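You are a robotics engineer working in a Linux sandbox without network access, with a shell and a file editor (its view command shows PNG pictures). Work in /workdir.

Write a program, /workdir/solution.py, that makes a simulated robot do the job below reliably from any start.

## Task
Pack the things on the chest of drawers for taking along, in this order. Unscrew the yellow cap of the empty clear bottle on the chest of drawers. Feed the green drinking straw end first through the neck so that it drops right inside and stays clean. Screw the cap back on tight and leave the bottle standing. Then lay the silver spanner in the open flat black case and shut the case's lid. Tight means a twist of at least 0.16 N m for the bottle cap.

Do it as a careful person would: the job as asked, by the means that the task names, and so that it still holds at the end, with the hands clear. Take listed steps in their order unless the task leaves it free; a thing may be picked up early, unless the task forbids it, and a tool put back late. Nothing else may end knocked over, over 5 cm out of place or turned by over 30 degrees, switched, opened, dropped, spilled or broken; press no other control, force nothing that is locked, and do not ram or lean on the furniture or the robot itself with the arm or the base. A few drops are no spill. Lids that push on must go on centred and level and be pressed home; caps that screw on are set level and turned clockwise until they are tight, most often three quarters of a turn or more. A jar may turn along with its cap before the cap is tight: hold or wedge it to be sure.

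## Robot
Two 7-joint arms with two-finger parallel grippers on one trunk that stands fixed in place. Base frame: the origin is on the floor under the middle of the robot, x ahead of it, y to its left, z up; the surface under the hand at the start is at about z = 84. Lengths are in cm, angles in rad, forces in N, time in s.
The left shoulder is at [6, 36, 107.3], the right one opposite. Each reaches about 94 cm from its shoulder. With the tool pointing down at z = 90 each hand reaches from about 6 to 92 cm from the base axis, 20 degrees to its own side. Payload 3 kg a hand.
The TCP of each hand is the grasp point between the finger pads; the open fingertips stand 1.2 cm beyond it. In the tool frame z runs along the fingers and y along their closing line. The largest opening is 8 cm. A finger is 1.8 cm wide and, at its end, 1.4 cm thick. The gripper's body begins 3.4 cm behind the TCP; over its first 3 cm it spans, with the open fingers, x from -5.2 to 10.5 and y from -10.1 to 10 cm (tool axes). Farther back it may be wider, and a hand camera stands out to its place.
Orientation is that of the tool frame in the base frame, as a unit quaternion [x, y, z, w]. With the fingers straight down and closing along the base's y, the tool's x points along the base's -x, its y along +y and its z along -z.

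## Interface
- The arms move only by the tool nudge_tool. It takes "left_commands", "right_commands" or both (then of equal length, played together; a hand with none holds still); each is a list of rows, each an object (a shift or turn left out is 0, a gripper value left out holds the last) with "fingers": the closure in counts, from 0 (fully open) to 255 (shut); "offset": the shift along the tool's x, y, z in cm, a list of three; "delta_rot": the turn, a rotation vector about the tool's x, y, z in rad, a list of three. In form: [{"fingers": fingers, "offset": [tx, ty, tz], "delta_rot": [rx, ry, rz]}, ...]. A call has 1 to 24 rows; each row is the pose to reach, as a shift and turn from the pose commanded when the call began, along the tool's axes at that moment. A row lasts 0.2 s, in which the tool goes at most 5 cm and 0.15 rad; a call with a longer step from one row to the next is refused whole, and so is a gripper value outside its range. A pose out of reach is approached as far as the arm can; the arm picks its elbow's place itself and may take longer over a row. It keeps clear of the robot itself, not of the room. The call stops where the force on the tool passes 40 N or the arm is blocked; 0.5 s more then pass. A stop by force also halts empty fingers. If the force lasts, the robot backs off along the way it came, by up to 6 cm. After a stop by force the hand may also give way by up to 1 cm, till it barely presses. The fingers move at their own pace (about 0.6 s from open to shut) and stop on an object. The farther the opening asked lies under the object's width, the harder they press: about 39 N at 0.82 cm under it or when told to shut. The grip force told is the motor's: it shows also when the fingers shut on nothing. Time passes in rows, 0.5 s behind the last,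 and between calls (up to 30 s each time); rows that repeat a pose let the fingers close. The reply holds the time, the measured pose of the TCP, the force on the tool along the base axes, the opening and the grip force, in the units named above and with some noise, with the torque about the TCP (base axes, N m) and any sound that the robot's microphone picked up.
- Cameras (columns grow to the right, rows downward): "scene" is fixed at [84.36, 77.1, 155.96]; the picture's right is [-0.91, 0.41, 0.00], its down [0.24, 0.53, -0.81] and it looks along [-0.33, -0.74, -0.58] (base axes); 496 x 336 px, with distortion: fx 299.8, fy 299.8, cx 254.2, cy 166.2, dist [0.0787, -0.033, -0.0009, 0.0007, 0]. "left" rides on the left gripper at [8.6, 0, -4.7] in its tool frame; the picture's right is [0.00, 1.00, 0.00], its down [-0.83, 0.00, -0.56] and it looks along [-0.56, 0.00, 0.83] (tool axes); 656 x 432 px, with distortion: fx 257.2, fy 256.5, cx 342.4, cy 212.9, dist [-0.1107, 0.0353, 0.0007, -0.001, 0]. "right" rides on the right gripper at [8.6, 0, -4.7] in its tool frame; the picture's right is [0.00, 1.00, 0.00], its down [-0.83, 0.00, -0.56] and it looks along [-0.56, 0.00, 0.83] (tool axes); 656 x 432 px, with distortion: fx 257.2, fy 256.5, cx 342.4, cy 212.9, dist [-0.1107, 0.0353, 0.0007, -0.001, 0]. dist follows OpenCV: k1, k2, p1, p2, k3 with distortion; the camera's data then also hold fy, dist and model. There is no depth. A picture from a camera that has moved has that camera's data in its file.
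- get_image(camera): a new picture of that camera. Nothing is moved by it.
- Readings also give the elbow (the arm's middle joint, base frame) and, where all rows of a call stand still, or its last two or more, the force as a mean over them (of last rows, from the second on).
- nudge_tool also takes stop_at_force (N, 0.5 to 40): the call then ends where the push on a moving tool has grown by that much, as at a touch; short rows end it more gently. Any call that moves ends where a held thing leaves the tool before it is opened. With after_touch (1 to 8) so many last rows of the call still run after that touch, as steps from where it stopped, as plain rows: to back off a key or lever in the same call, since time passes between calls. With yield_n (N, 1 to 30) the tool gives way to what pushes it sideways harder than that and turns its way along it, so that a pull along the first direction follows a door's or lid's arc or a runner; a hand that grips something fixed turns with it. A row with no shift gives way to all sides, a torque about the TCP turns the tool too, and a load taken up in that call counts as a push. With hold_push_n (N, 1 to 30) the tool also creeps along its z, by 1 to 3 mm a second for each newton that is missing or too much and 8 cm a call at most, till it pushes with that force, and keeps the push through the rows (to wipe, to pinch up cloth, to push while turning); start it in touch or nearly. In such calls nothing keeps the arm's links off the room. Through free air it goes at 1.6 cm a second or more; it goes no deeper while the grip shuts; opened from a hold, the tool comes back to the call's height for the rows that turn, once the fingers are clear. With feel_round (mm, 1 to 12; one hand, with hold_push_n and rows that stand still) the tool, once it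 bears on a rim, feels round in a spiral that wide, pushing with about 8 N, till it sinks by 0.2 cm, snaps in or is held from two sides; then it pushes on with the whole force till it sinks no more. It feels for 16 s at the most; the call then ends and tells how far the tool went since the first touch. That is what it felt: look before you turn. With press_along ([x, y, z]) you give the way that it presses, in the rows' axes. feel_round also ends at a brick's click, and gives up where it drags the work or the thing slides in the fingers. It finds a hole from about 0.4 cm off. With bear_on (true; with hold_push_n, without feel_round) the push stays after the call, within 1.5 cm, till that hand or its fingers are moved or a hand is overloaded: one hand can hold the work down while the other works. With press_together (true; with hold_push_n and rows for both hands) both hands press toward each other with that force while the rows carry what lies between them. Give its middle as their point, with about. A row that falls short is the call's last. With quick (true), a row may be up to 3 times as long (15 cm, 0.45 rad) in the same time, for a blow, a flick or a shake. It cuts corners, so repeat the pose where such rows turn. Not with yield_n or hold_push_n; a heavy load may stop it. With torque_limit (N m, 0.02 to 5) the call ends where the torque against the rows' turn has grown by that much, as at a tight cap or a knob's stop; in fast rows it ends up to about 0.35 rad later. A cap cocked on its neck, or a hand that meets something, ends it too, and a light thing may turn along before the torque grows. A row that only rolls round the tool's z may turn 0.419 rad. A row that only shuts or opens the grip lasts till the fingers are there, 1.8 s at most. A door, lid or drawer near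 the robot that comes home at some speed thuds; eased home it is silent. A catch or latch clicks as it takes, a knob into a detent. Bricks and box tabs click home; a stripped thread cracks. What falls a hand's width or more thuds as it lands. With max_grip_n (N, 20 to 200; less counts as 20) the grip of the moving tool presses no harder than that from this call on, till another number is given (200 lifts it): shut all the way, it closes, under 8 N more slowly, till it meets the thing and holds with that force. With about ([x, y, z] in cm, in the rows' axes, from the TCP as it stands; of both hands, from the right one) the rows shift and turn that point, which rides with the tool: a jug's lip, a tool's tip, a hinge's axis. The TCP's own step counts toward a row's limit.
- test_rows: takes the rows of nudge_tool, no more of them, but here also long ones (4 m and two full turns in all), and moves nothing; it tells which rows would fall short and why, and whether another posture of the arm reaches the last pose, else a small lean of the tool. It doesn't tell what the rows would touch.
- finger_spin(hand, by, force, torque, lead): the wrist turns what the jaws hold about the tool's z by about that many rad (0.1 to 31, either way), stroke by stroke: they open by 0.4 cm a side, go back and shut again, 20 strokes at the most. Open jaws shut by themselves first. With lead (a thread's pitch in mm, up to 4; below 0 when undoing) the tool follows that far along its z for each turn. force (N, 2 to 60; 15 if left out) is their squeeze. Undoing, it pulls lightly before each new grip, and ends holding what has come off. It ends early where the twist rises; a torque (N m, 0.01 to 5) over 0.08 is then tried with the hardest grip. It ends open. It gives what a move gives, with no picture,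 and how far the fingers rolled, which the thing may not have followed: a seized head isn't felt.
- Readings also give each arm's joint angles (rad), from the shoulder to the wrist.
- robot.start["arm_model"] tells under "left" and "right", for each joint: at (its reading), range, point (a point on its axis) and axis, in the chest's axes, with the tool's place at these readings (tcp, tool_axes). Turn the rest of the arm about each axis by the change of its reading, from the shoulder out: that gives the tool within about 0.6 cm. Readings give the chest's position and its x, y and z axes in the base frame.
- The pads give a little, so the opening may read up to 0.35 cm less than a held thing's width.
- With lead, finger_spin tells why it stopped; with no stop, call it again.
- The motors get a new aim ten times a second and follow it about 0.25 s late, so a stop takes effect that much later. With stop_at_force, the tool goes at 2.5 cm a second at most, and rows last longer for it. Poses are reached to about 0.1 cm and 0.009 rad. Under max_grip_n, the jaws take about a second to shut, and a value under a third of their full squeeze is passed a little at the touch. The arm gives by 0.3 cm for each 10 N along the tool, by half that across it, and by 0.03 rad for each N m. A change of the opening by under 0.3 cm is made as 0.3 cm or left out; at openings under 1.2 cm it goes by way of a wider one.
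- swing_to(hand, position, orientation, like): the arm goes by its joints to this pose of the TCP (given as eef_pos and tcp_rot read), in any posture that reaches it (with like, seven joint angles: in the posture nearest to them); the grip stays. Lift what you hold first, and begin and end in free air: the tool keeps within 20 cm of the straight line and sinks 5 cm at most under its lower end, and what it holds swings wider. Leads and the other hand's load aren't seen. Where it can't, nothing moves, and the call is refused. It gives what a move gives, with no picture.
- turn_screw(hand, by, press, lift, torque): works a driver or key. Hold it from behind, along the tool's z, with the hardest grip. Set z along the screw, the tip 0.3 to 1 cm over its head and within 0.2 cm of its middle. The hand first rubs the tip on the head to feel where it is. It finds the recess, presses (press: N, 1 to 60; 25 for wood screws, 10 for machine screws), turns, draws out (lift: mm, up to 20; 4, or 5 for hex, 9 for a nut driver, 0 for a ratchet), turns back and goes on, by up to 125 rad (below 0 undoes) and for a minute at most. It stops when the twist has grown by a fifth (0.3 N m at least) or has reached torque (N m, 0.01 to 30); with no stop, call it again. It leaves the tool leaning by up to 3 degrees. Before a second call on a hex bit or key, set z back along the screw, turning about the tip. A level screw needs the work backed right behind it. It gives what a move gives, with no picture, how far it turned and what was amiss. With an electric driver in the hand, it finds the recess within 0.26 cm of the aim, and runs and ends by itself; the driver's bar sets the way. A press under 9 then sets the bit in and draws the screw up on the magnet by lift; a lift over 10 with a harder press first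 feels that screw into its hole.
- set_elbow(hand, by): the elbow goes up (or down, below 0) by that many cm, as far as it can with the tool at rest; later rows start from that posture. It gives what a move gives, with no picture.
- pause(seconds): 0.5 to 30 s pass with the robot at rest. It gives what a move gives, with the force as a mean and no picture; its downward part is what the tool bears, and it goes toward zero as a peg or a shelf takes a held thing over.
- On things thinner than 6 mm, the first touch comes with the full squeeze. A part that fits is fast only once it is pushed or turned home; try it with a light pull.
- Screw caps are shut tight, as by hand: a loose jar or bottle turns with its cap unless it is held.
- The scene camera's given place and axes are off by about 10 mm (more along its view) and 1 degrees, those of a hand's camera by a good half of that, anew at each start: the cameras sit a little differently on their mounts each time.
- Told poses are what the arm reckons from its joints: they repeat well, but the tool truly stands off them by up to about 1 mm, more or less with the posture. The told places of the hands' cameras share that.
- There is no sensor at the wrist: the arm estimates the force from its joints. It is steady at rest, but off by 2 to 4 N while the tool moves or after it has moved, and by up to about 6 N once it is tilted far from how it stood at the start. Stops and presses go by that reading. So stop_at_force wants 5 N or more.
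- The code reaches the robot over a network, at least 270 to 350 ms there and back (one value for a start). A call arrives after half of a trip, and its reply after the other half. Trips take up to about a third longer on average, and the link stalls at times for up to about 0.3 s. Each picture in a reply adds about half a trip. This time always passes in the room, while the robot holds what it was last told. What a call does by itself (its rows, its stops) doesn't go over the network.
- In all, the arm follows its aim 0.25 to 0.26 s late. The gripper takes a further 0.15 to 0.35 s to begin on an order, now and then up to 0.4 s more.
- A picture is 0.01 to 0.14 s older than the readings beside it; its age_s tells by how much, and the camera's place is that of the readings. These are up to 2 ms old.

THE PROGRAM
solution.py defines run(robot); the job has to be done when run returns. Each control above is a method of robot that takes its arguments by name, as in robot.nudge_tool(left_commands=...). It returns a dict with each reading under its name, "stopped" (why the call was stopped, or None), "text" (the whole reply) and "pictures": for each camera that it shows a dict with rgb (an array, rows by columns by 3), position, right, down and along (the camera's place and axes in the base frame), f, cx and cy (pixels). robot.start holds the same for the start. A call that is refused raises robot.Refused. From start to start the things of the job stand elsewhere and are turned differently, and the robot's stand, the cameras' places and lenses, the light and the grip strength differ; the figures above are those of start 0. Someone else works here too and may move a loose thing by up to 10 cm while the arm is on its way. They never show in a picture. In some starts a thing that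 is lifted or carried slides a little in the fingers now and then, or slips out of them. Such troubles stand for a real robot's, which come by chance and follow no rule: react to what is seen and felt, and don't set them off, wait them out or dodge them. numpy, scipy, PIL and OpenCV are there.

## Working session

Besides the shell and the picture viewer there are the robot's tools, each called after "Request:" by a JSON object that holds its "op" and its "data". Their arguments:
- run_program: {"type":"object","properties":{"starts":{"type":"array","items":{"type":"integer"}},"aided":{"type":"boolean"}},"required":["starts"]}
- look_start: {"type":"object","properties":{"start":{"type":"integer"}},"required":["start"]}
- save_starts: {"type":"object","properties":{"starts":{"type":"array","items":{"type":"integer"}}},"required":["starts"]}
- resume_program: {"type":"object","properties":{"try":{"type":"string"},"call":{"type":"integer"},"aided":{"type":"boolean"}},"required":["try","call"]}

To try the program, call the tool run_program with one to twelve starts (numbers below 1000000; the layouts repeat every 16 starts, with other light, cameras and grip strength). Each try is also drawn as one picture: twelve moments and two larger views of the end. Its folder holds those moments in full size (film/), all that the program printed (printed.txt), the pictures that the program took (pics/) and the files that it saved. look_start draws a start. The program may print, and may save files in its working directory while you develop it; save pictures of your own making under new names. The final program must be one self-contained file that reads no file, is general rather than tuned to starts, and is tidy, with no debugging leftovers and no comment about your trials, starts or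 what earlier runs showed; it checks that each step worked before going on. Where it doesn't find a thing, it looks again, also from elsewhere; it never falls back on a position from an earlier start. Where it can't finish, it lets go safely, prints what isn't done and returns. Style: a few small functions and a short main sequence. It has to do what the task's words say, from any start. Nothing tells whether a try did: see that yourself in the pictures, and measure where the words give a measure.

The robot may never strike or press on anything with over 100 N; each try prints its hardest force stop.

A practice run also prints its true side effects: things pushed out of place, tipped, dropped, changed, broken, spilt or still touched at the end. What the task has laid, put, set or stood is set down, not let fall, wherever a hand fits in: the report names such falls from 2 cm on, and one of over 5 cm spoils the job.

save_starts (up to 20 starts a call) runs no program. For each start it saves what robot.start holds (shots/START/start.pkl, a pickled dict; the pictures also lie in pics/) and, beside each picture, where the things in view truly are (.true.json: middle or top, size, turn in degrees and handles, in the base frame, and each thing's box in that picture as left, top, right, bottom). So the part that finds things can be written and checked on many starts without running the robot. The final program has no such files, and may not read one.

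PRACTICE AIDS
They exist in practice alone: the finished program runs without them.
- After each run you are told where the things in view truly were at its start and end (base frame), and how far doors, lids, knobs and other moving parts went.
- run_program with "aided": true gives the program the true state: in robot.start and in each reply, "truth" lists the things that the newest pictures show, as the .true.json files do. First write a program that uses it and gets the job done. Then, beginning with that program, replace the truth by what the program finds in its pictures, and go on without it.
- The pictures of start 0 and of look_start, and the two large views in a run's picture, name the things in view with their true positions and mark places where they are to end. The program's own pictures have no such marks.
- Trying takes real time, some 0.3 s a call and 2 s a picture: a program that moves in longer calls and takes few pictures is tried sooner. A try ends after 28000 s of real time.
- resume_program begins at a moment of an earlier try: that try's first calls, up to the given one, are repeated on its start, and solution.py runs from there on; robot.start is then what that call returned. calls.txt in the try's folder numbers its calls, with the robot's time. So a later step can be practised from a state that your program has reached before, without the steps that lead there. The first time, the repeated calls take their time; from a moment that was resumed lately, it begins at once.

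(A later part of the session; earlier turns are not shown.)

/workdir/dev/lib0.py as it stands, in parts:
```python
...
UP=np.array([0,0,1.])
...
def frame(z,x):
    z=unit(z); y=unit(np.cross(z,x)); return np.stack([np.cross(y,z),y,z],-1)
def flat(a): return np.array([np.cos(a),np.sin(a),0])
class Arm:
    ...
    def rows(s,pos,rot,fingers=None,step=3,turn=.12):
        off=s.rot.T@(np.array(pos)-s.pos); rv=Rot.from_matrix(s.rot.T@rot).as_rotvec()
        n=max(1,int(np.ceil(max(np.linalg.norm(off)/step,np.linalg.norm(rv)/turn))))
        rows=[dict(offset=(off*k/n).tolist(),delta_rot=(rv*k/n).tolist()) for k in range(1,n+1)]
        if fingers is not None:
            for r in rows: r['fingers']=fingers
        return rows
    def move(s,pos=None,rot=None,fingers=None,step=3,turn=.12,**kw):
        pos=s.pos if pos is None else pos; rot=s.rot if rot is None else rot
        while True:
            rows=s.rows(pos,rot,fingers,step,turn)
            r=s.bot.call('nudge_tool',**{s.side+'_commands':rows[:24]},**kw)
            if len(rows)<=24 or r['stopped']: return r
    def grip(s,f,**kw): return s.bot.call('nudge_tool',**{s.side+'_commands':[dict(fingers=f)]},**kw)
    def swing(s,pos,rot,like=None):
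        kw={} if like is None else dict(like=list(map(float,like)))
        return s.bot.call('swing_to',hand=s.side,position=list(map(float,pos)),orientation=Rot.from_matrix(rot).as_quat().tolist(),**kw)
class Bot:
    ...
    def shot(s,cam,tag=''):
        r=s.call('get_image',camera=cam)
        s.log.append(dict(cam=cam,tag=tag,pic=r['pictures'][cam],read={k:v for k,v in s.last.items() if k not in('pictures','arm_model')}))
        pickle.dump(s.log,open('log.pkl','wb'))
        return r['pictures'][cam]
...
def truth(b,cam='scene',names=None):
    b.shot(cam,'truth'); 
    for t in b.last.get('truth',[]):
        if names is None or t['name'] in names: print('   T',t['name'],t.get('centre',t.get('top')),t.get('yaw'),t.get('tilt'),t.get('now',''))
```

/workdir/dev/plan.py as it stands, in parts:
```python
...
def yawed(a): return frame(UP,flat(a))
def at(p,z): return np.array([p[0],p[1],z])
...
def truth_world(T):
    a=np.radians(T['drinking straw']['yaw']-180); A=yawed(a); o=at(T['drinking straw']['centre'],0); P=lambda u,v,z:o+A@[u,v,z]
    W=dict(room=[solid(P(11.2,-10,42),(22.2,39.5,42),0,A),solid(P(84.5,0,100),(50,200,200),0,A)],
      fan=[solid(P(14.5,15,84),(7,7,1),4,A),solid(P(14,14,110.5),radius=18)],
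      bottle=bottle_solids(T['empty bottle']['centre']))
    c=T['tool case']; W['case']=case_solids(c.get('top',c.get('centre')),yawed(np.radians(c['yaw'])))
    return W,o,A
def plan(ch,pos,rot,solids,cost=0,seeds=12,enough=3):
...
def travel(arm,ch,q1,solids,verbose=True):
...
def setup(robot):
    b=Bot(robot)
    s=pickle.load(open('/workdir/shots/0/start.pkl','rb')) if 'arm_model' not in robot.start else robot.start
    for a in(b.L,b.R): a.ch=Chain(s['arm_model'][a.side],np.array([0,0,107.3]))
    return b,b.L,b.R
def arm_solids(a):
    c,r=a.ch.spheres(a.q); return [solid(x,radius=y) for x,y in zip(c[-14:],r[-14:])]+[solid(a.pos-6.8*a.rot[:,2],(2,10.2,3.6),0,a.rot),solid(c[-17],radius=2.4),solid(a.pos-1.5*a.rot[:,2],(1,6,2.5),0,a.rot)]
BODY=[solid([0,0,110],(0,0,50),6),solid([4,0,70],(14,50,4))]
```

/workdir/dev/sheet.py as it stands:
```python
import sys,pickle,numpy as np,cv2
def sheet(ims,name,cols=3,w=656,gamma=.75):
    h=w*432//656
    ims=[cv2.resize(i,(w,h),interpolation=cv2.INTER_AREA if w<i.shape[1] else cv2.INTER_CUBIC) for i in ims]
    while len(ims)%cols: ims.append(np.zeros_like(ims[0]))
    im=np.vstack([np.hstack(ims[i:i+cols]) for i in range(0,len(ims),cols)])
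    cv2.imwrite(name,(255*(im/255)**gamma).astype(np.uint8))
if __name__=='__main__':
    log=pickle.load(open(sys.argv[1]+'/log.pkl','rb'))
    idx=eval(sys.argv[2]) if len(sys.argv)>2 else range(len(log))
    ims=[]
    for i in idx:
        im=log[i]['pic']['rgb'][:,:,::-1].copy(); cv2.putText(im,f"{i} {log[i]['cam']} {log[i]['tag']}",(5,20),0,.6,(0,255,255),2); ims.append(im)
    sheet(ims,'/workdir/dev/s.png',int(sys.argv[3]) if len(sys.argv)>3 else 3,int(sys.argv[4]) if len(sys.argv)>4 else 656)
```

Request:
{"op": "resume_program", "data": {"try": "006_start0", "call": 65, "aided": true}}

```text
start 0: the program ran to its end; ended at 187 s after 14 calls; force stops 0; side effects: green straw broken; spare bottle is still touched; spare bottle/cap is still touched; picture: runs/011_start0/film.png
truly, at the start (base frame, cm): empty bottle middle [65.0, 5.4, 95.2], turned 145.0 degrees; drinking straw middle [74.0, 24.5, 84.3], turned 135.0 degrees; spare bottle top [65.0, 5.4, 84.4], turned 145.0 degrees; spanner middle [58.5, 18.2, 84.3], turned 62.0 degrees; tool case top [56.5, -10.4, 84.4], turned -119.0 degrees; tool case lid middle [65.6, -15.4, 92.8], turned to 115.0 degrees (shut 0.0, open 115.0); bottle cap middle [65.0, 5.4, 106.0], turned 145.0 degrees
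truly, at the end (base frame, cm): empty bottle middle [64.9, 5.3, 95.2], turned 133.0 degrees; drinking straw middle [65.1, 5.3, 95.1], turned 144.0 degrees; spare bottle top [64.8, 5.2, 84.4], turned 133.0 degrees; spanner middle [58.5, 18.2, 84.3], turned 62.0 degrees; tool case lid middle [65.6, -15.4, 92.8], turned to 115.0 degrees (shut 0.0, open 115.0); bottle cap middle [64.9, 5.3, 106.0], turned 155.0 degrees; tool case middle [56.5, -10.4, 85.7], turned -119.0 degrees; top chest drawer middle [70.3, 14.5, 71.4], slid to 0.0 (shut 0.0, open 34.3); desk fan plug middle [95.3, -1.9, 104.0], turned -135.0 degrees; desk fan vanes middle [91.7, 26.1, 110.5], turned to 0.0 degrees (shut 0.0, open 180.0); desk fan speed dial middle [89.4, 27.8, 88.7], turned to 0.0 degrees (shut 0.0, open 120.0); desk fan cord middle [97.8, 4.4, 87.8]; desk fan middle [95.2, 23.8, 103.9], turned -125.0 degrees
truly, parts that move: tool case lid turns from 0 (shut) to 115 (open) degrees: 115 at the start, 115 to 115 on the way, 115 at the end; top chest drawer slides from 0 (shut) to 343 (open) mm: 0 at the start, 0 to 0 on the way, 0 at the end; desk fan speed dial turns from 0 (shut) to 120 (open) degrees: 0 at the start, 0 to 0 on the way, 0 at the end; second chest drawer slides from 0 (shut) to 343 (open) mm: 0 at the start, 0 to 0 on the way, 0 at the end; desk fan vanes turns from 0 (shut) to 180 (open) degrees: 0 at the start, 0 to 0 on the way, 0 at the end
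rest 142.2 [65.0, 5.41, 109.55] [0.6, 0.8, -1.8] [0.16, -0.09, -0.06] [-0.2, -0.31, 0.11] 3.02 38.0 None {}
near 143.8 [65.0, 5.46, 107.62] [2.3, 0.4, -2.7] [0.26, 0.13, 0.09] [-0.2, -0.34, 0.11] 3.02 38.9 None {"right joints allow a turn about the tool's z of": [5.76, -0.349]}
touch 146.5 [64.93, 5.41, 107.0] [1.6, 0.3, -0.5] [0.15, 0.15, 0.07] [-0.21, -0.32, 0.23] 3.02 38.8 stopped in row 10 (right hand): the force on the tool changed by as much as was asked; the commanded pose now lies on the row's line, as far along as the tool got {"right joints allow a turn about the tool's z of": [5.76, -0.349], 'stopped in row 10 (right hand)': "the force on the tool changed by as much as was asked; the commanded pose now lies on the row's line, as far along as the tool got"}
   T empty bottle [64.9, 5.4, 95.2] 145.0 0 
   T bottle cap [64.9, 5.4, 106.4] 168.0 0 
spin 176.1 [64.89, 5.41, 106.57] [-1.7, -0.8, -1.5] [0.32, -0.07, -0.07] [-0.27, -0.29, 0.18] 4.75 0.0 the twist at the wrist rose to the torque asked for {'fingers rolled': 5.934, 'strokes': 4}
   T empty bottle [64.9, 5.3, 95.2] 143.0 0 
   T bottle cap [64.9, 5.4, 106.0] 166.0 0 
shut 178.1 [64.89, 5.42, 106.57] [-1.6, -0.7, -1.4] [0.32, -0.06, -0.08] [-0.25, -0.28, 0.21] 3.02 39.1 None {"right joints allow a turn about the tool's z of": [3.491, -2.618]}
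twist 179.3 [64.88, 5.4, 106.57] [0.4, -1.4, -3.2] [0.45, 0.08, 0.18] [-0.21, -0.26, -0.1] 3.02 39.1 None {"right joints allow a turn about the tool's z of": [3.491, -2.618]}
twist 180.5 [64.89, 5.42, 106.57] [1.6, 0.8, -2.2] [0.33, 0.14, 0.41] [-0.35, -0.32, -0.19] 3.02 38.6 None {"right joints allow a turn about the tool's z of": [3.316, -2.618]}
twist 182.4 [64.89, 5.45, 106.59] [-0.3, 0.1, -1.7] [0.09, -0.03, 0.15] [-0.29, -0.35, -0.22] 3.02 38.4 None {"right joints allow a turn about the tool's z of": [3.316, -2.618]}
twist 183.8 [64.88, 5.43, 106.58] [0.1, -0.2, -1.5] [0.17, -0.04, 0.58] [-0.2, -0.4, -0.37] 3.02 38.8 None {"right joints allow a turn about the tool's z of": [3.316, -2.793]}
twist 185.0 [64.88, 5.39, 106.58] [1.6, 0.0, -1.3] [0.21, 0.27, 0.74] [-0.14, -0.42, -0.57] 3.02 38.9 None {"right joints allow a turn about the tool's z of": [3.316, -2.793]}
twist 186.3 [64.9, 5.44, 106.57] [-0.9, -1.5, -0.5] [0.28, -0.02, 0.74] [-0.16, -0.29, -0.54] 3.02 39.1 None {"right joints allow a turn about the tool's z of": [3.142, -2.793]}
   T empty bottle [64.8, 5.3, 95.2] 133.0 0 
   T bottle cap [64.9, 5.3, 106.0] 155.0 0
```

```bash
cd /workdir
cat > dev/e6.py <<'E'
def rb(b,r,note,h='right'):
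    print(note,r['t'],r[h+'_eef_pos'],r[h+'_wrist_force'],r[h+'_width'],r[h+'_grip_force'],r['stopped'],{k:v for k,v in r.items() if not k.startswith(('left','right','chest','stopped')) and k not in('t','text','pictures','truth')})
def turn(axis,a): return Rot.from_rotvec(np.array(axis)*a).as_matrix()
def run(robot):
    b,L,R=setup(robot); T={t['name']:t for t in robot.start['truth']}
    W,o,A=truth_world(T); every=W['room']+W['fan']+W['case']+BODY+W['bottle']
    L.swing([35,40,125],L.rot); every+=arm_solids(L)
    S=at(T['spanner']['centre'],85.3); d=flat(np.radians(T['spanner']['yaw'])); C=at(T['tool case']['top'],84.4); CA=yawed(np.radians(T['tool case']['yaw']))
    rot=np.array([[frame(-UP,s*d)]*2 for s in(1,-1)]); pos=np.array([[S+10*UP,S]]*2)
    i,Q,*rest=plan(R.ch,pos,rot,every)[0]; print(i,rest); travel(R,R.ch,Q[0],every); b.shot('right','sp')
    R.move(S+3*UP,rot[i,0],fingers=150); rb(b,R.move(S,rot[i,0],step=1),'down'); rb(b,R.grip(255),'grip'); b.shot('right','grip')
    rb(b,R.move(S+10*UP,rot[i,0]),'up'); truth(b,'right',['spanner'])
    al=np.radians(15); rot=np.array([[turn(CA[:,0],al)@frame(-UP,s*CA[:,0])]*2 for s in(1,-1)]); P=C-1.7*CA[:,1]+.2*UP
    pos=np.array([[P-r[0][:,2]*(1.1+.6)+12*UP-2*CA[:,1],P-r[0][:,2]*(1.1+.6)] for r in rot])
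    i,Q,*rest=plan(R.ch,pos,rot,every)[0]; print(i,rest); travel(R,R.ch,Q[0],every); b.shot('right','case')
    R.move(pos[i,1]+2*UP,rot[i,0]); rb(b,R.move(pos[i,1]-1.5*UP,rot[i,0],step=.2,stop_at_force=5),'set'); truth(b,'right',['spanner','tool case'])
    rb(b,R.grip(195),'open'); R.move(pos[i,0],rot[i,0]); truth(b,'right',['spanner','tool case']); R.grip(255)
    piv=at(C,87.4)+6.4*CA[:,1]
    def tip(a,off=0):
        a=np.radians(a); out=-CA[:,1]*np.cos(a)+UP*np.sin(a); back=np.cross(out,CA[:,0]); return piv+10.8*out+(1.5+1.1+off)*back
    Rm=frame(-UP,-CA[:,1]); p0=tip(115,1.5)
    i,Q,*rest=plan(R.ch,np.array([[p0+8*UP,p0]]),np.array([[Rm]*2]),every)[0]; print(i,rest); travel(R,R.ch,Q[0],every)
    rb(b,R.move(p0,Rm,step=1.5),'behind')
    for a in (110,100,90,80,70,55,40,25,12):
        rb(b,R.move(tip(a),Rm,step=.7),a); truth(b,'scene',['tool case','tool case lid'])
    rb(b,R.move(tip(5),Rm,step=.7),5)
    for f in (5,5,6):
        rb(b,R.move(R.pos-2*UP,Rm,step=.2,stop_at_force=f),'press'); truth(b,'scene',['tool case','tool case lid'])
    R.move(R.pos+15*UP,Rm); truth(b,'right',['tool case','tool case lid'])
E
cat dev/lib0.py dev/kin.py dev/plan.py dev/e6.py > solution.py
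```

```text
(no output)
```

Request:
{"op": "run_program", "data": {"starts": [0], "aided": true}}

```text
start 0: the program ran to its end; ended at 68 s after 50 calls; force stops 0; side effects: none; picture: runs/012_start0/film.png
truly, at the start (base frame, cm): empty bottle middle [65.0, 5.4, 95.2], turned 145.0 degrees; drinking straw middle [74.0, 24.5, 84.3], turned 135.0 degrees; spare bottle top [65.0, 5.4, 84.4], turned 145.0 degrees; spanner middle [58.5, 18.2, 84.3], turned 62.0 degrees; tool case top [56.5, -10.4, 84.4], turned -119.0 degrees; tool case lid middle [65.6, -15.4, 92.8], turned to 115.0 degrees (shut 0.0, open 115.0); bottle cap middle [65.0, 5.4, 106.0], turned 145.0 degrees
truly, at the end (base frame, cm): empty bottle middle [65.0, 5.4, 95.2], turned 145.0 degrees; drinking straw middle [74.0, 24.5, 84.3], turned 135.0 degrees; spare bottle top [65.0, 5.4, 84.4], turned 145.0 degrees; spanner middle [54.8, -9.4, 84.7], turned 62.0 degrees; tool case top [56.2, -10.1, 84.4], turned -119.0 degrees; tool case lid middle [56.1, -10.1, 88.6], turned to -0.0 degrees (shut 0.0, open 115.0); bottle cap middle [65.0, 5.4, 106.0], turned 145.0 degrees; tool case middle [56.2, -10.1, 85.7], turned -119.0 degrees; desk fan plug middle [95.3, -1.9, 104.0], turned -135.0 degrees; top chest drawer middle [70.3, 14.5, 71.4], slid to 0.0 (shut 0.0, open 34.3)
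truly, parts that move: tool case lid turns from 0 (shut) to 115 (open) degrees: 115 at the start, -0 to 115 on the way, -0 at the end; top chest drawer slides from 0 (shut) to 343 (open) mm: 0 at the start, 0 to 0 on the way, 0 at the end; desk fan speed dial turns from 0 (shut) to 120 (open) degrees: 0 at the start, 0 to 0 on the way, 0 at the end; desk fan vanes turns from 0 (shut) to 180 (open) degrees: 0 at the start, 0 to 0 on the way, 0 at the end; second chest drawer slides from 0 (shut) to 343 (open) mm: 0 at the start, 0 to 0 on the way, 0 at the end
one 
   T tool case lid [62.1, -13.3, 94.0] None None 81.4
   T tool case [56.2, -10.1, 85.7] -119.0 0 
70 49.1 [61.03, -12.92, 98.36] [1.6, -0.8, -1.6] 0.0 30.3 None {}
   T tool case [56.2, -10.1, 84.4] -119.0 None 
   T tool case lid [61.0, -12.7, 94.0] None None 70.5
   T tool case [56.2, -10.1, 85.7] -119.0 0 
55 51.4 [58.51, -11.46, 97.76] [-0.1, -0.6, -0.3] 0.0 30.2 None {}
   T tool case [56.2, -10.1, 84.4] -119.0 None 
   T tool case lid [56.2, -10.1, 88.9] None None 2.5
   T tool case [56.2, -10.1, 85.7] -119.0 0 
40 53.6 [56.33, -10.36, 96.38] [2.0, -1.2, -2.0] 0.0 30.4 None {}
   T tool case [56.2, -10.1, 84.4] -119.0 None 
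   T tool case lid [56.2, -10.1, 88.9] None None 2.5
   T tool case [56.2, -10.1, 85.7] -119.0 0 
25 55.8 [54.41, -9.25, 94.24] [2.6, -1.2, -1.4] 0.0 30.2 None {}
   T tool case [56.2, -10.1, 84.4] -119.0 None 
   T tool case lid [56.2, -10.1, 88.9] None None 2.5
   T tool case [56.2, -10.1, 85.7] -119.0 0 
12 57.8 [53.41, -8.64, 92.24] [2.5, 0.6, 0.0] 0.0 30.6 None {}
   T tool case [56.2, -10.1, 84.4] -119.0 None 
   T tool case lid [56.2, -10.1, 88.9] None None 2.5
   T tool case [56.2, -10.1, 85.7] -119.0 0 
5 59.6 [52.92, -8.41, 90.94] [0.8, -0.2, -0.3] 0.0 30.1 None {}
press 61.4 [52.93, -8.4, 90.56] [0.5, 0.0, 1.0] 0.0 30.6 stopped in row 5 (right hand): the force on the tool changed by as much as was asked; the commanded pose now lies on the row's line, as far along as the tool got {}
   T tool case [56.2, -10.1, 84.4] -119.0 None 
   T tool case lid [56.2, -10.1, 88.9] None None 2.1
   T tool case [56.2, -10.1, 85.7] -119.0 0 
press 63.6 [52.87, -8.41, 90.19] [0.3, -0.2, -0.6] 0.0 30.3 stopped in row 5 (right hand): the force on the tool changed by as much as was asked; the commanded pose now lies on the row's line, as far along as the tool got {'heard': 'click'}
   T tool case [56.2, -10.1, 84.4] -119.0 None 
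   T tool case lid [56.1, -10.1, 88.6] None None -0.0
   T tool case [56.2, -10.1, 85.7] -119.0 0 
press 65.3 [52.88, -8.39, 90.19] [0.9, 0.3, -1.3] 0.0 30.2 stopped in row 3 (right hand): the force on the tool changed by as much as was asked; the commanded pose now lies on the row's line, as far along as the tool got {}
   T tool case [56.2, -10.1, 84.4] -119.0 None 
   T tool case lid [56.1, -10.1, 88.6] None None -0.0
   T tool case [56.2, -10.1, 85.7] -119.0 0 
   T tool case [56.2, -10.1, 84.4] -119.0 None 
   T tool case lid [56.1, -10.1, 88.6] None None -0.0
   T tool case [56.2, -10.1, 85.7] -119.0 0
```

```bash
cd /workdir; ls dev runs shots; cat dev/lib0.py dev/kin.py dev/plan.py
```

```text
dev:
cal.py
common.py
e1.py
e2.py
e3.py
e4.py
e5.py
e6.py
kin.py
lay.png
lay.py
lib0.py
m0.png
m1.png
m2.png
m3.png
mont.py
plan.py
s.png
sheet.py
t1.py
tab.py
z.py

runs:
002_start0
003_start0
004_start0
005_start0
006_start0
007_start0
008_start0
009_start0
010_start0
011_start0
012_start0

shots:
0
1
10
11
12
13
14
15
2
3
4
5
6
7
8
9
import pickle
import numpy as np, cv2
from scipy.spatial.transform import Rotation as Rot
np.set_printoptions(precision=2,suppress=True,linewidth=160)
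UP=np.array([0,0,1.])
def unit(v):
    v=np.asarray(v,float); return v/np.linalg.norm(v,axis=-1,keepdims=True)
def frame(z,x):
    z=unit(z); y=unit(np.cross(z,x)); return np.stack([np.cross(y,z),y,z],-1)
def flat(a): return np.array([np.cos(a),np.sin(a),0])
class Arm:
    def __init__(s,bot,side): s.bot=bot; s.side=side
    @property
    def pos(s): return np.array(s.bot.last[s.side+'_eef_pos'])
    @property
    def rot(s): return Rot.from_quat(s.bot.last[s.side+'_tcp_rot']).as_matrix()
    @property
    def q(s): return np.array(s.bot.last[s.side+'_joint angles'])
    def rows(s,pos,rot,fingers=None,step=3,turn=.12):
        off=s.rot.T@(np.array(pos)-s.pos); rv=Rot.from_matrix(s.rot.T@rot).as_rotvec()
        n=max(1,int(np.ceil(max(np.linalg.norm(off)/step,np.linalg.norm(rv)/turn))))
        rows=[dict(offset=(off*k/n).tolist(),delta_rot=(rv*k/n).tolist()) for k in range(1,n+1)]
        if fingers is not None:
            for r in rows: r['fingers']=fingers
        return rows
    def move(s,pos=None,rot=None,fingers=None,step=3,turn=.12,**kw):
        pos=s.pos if pos is None else pos; rot=s.rot if rot is None else rot
        while True:
            rows=s.rows(pos,rot,fingers,step,turn)
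            r=s.bot.call('nudge_tool',**{s.side+'_commands':rows[:24]},**kw)
            if len(rows)<=24 or r['stopped']: return r
    def grip(s,f,**kw): return s.bot.call('nudge_tool',**{s.side+'_commands':[dict(fingers=f)]},**kw)
    def swing(s,pos,rot,like=None):
        kw={} if like is None else dict(like=list(map(float,like)))
        return s.bot.call('swing_to',hand=s.side,position=list(map(float,pos)),orientation=Rot.from_matrix(rot).as_quat().tolist(),**kw)
class Bot:
    def __init__(s,robot):
        s.robot=robot; s.last=dict(robot.start); s.log=[]; s.L=Arm(s,'left'); s.R=Arm(s,'right'); s.verbose=False
    def call(s,name,**kw):
        r=getattr(s.robot,name)(**kw)
        s.last.update(r)
        if s.verbose: print('>>',name,{k:v for k,v in kw.items() if 'commands' not in k},list(r.get('pictures',{})),'\n',r['text'])
        return r
    def shot(s,cam,tag=''):
        r=s.call('get_image',camera=cam)
        s.log.append(dict(cam=cam,tag=tag,pic=r['pictures'][cam],read={k:v for k,v in s.last.items() if k not in('pictures','arm_model')}))
        pickle.dump(s.log,open('log.pkl','wb'))
        return r['pictures'][cam]
def lookat(target,eye,up):
    along=unit(np.array(target)-np.array(eye)); C=frame(along,up)
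    M=frame([-.561,0,.828],[1,0,0])
    R=C@M.T
    return np.array(eye)-R@np.array([8.6,0,-4.7]),R
def brief(b,r,note=''):
    keep=[l for l in r['text'].split('\n') if not any(k in l for k in('chest','elbow','_tcp_rot','truth','joint angles'))]
    print('##',note,' | '.join(keep).replace('left_','L').replace('right_','R').replace('wrist_','').replace('eef_',''))
def truth(b,cam='scene',names=None):
    b.shot(cam,'truth'); 
    for t in b.last.get('truth',[]):
        if names is None or t['name'] in names: print('   T',t['name'],t.get('centre',t.get('top')),t.get('yaw'),t.get('tilt'),t.get('now',''))
def _hand():
    palm=[(x,y,z,1.) for x in(-1,1) for y in np.linspace(-9.2,9.2,11) for z in(-4.4,-6.3,-8.2,-10)]
    box=[(-4.3,y,z,1.2) for y in(-.5,.5) for z in(-5.6,-7)]
    cam=[(9.3,0,-6.2,2.4),(6,0,-8,1),(3.5,0,-9,1)]
    wrist=[(0,0,-13.5,4.8),(0,0,-19,5),(0,0,-25,5),(0,7,-12.5,2.5),(0,-7,-12.5,2.5)]
    return np.array(palm+box+cam+wrist)
HAND=_hand()
class Chain:
    def __init__(s,model,origin):
        s.at=np.array(model['at']); s.lo,s.hi=np.array(model['range']).T
        s.point=np.array(model['point'])+origin; s.axis=unit(model['axis'])
        s.tcp=np.array(model['tcp'])+origin; s.tool=Rot.from_matrix(np.array(model['tool_axes']).T).as_matrix()
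        s.K=np.cross(np.eye(3),s.axis[:,None]); s.K2=s.K@s.K
    def fk(s,q):
        d=(q-s.at)[...,None,None]; turns=np.eye(3)+np.sin(d)*s.K+(1-np.cos(d))*s.K2
        R=np.eye(3); p=s.point[0]; P=[];A=[]
        for i,nxt in enumerate([*s.point[1:],s.tcp]):
            R=R@turns[...,i,:,:]; A.append(R@s.axis[i]); P.append(p+0*A[-1]); p=p+R@(nxt-s.point[i])
        return p,R@s.tool,np.stack(P,-2),np.stack(A,-2)
    def ik(s,pos,rot,q,steps=60,margin=.05):
        q=np.array(q,float)
        for _ in range(steps):
            p,R,P,A=s.fk(q)
            e=np.concatenate([(pos-p)/30,Rot.from_matrix(rot@R.swapaxes(-1,-2)).as_rotvec()],-1)
            J=np.concatenate([np.cross(A,p[:,None]-P)/30,A],-1)
            size=np.linalg.norm(e,axis=-1,keepdims=True)
            dq=(J@np.linalg.solve(J.swapaxes(-1,-2)@J+2e-3*np.eye(6),(e*np.minimum(1,.5/(size+1e-9)))[...,None]))[...,0]
            q=np.clip(q+dq,s.lo+margin,s.hi-margin)
        return q,size[:,0]<5e-3
    def spheres(s,q):
        p,R,P,A=s.fk(q); w=P[...,5,:]; e=P[...,3,:]; back=unit(e-w); side=A[...,5,:]; z=R[...,2]
        arm=[(P[...,0,:]+e)/2,e,w+28*back,w+20*back,w+8*side+16*back,w+8*side+8*back,w+8*side,w,(w+p-20.7*z)/2]
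        c=np.concatenate([p[...,None,:]+HAND[:,:3]@R.swapaxes(-1,-2),np.stack(arm,-2)],-2)
        return c,np.r_[HAND[:,3],9,10,7,6.5,5,5,5,5.5,5.5]
RNG=np.random.default_rng(0)
def solid(centre,half=(0,0,0),radius=0.,axes=np.eye(3)): return np.array(centre,float),np.array(half,float),radius,axes
def gap(centres,radii,solids):
    best=np.full(centres.shape[:-2],99.)
    for c,half,r,axes in solids:
        d=np.abs((centres-c)@axes)-half
        best=np.minimum(best,(np.linalg.norm(np.maximum(d,0),axis=-1)+np.minimum(d.max(-1),0)-radii-r).min(-1))
    return best
def yawed(a): return frame(UP,flat(a))
def at(p,z): return np.array([p[0],p[1],z])
def bottle_solids(p): return [solid(at(p,92.5),(0,0,6.5),3.2),solid(at(p,103.5),(0,0,1.8),1.7)]
def case_solids(p,A,angle=np.radians(115)):
    piv=at(p,87.4)+6.4*A[:,1]; out=-A[:,1]*np.cos(angle)+UP*np.sin(angle); back=np.cross(out,A[:,0])
    return [solid(at(p,85.7),(9.5,6.3,1.7),0,A),solid(piv+6.5*out+.75*back,(9.5,6.6,.75),0,np.stack([A[:,0],out,back],-1))]
def truth_world(T):
    a=np.radians(T['drinking straw']['yaw']-180); A=yawed(a); o=at(T['drinking straw']['centre'],0); P=lambda u,v,z:o+A@[u,v,z]
    W=dict(room=[solid(P(11.2,-10,42),(22.2,39.5,42),0,A),solid(P(84.5,0,100),(50,200,200),0,A)],
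      fan=[solid(P(14.5,15,84),(7,7,1),4,A),solid(P(14,14,110.5),radius=18)],
      bottle=bottle_solids(T['empty bottle']['centre']))
    c=T['tool case']; W['case']=case_solids(c.get('top',c.get('centre')),yawed(np.radians(c['yaw'])))
    return W,o,A
def plan(ch,pos,rot,solids,cost=0,seeds=12,enough=3):
    n,k=pos.shape[:2]; idx=np.repeat(np.arange(n),seeds)
    q,ok=ch.ik(pos[idx,-1],rot[idx,-1],ch.at+RNG.normal(0,1,(len(idx),7))*[.7,.5,.7,.5,1.5,.8,1.5],margin=.15)
    idx=idx[ok]; Q=[q[ok]]; ok=ok[ok]
    if not len(idx): return []
    for j in range(k-2,-1,-1):
        q,good=ch.ik(pos[idx,j],rot[idx,j],Q[0],8); Q.insert(0,q); ok&=good
    Q=np.stack(Q,1); clear=gap(*ch.spheres(Q),solids).min(1); room=np.minimum(Q-ch.lo,ch.hi-Q).min((1,2))
    score=np.minimum(clear,enough)+5*np.minimum(room,.4)-(cost+np.zeros(n))[idx]-.2*np.abs(Q[:,0]-ch.at).sum(-1)
    return [(idx[i],Q[i],clear[i],room[i],score[i]) for i in np.argsort(-score) if ok[i] and clear[i]>0]
def route(ch,q0,q1,solids):
    via=np.vstack([(q0+q1)/2,np.clip((q0+q1)/2+RNG.normal(0,1,(300,7))*RNG.uniform(0,.8,(300,1)),ch.lo+.1,ch.hi-.1)])
    Q=np.concatenate([np.linspace(q0+0*via,via,12,axis=1),np.linspace(via,q1+0*via,12,axis=1)],1)
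    g=gap(*ch.spheres(Q),solids); need=np.minimum(np.linspace(g[0,0],g[0,-1],24),4)
    score=np.minimum(g-need,0).min(1)-.5*np.linalg.norm(np.diff(Q,axis=1),axis=-1).sum(1)
    i=score.argmax(); return Q[i],g[i].min()
def travel(arm,ch,q1,solids,verbose=True):
    Q,g=route(ch,arm.q,q1,solids); i=0
    while i<len(Q)-1:
        for j in ([11] if i<11 else [23])+[i+5,i+2]:
            j=min(j,23); p,R,_,_=ch.fk(Q[j])
            try: r=arm.swing(p,R,Q[j])
            except arm.bot.robot.Refused as e: print('   refused',i,j,e); continue
            if verbose: print('   swing',i,j,'gap',round(g,1),'t',r['t'],r['stopped'],'dq',arm.q-Q[j])
            i=j; break
        else:
            j=min(i+3,23); p,R,_,_=ch.fk(Q[j]); r=arm.move(p,R); print('   rows',i,j,r['stopped'],arm.q-Q[j],gap(*ch.spheres(Q[j]),solids)); i=j
def setup(robot):
    b=Bot(robot)
    s=pickle.load(open('/workdir/shots/0/start.pkl','rb')) if 'arm_model' not in robot.start else robot.start
    for a in(b.L,b.R): a.ch=Chain(s['arm_model'][a.side],np.array([0,0,107.3]))
    return b,b.L,b.R
def arm_solids(a):
    c,r=a.ch.spheres(a.q); return [solid(x,radius=y) for x,y in zip(c[-14:],r[-14:])]+[solid(a.pos-6.8*a.rot[:,2],(2,10.2,3.6),0,a.rot),solid(c[-17],radius=2.4),solid(a.pos-1.5*a.rot[:,2],(1,6,2.5),0,a.rot)]
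BODY=[solid([0,0,110],(0,0,50),6),solid([4,0,70],(14,50,4))]
```

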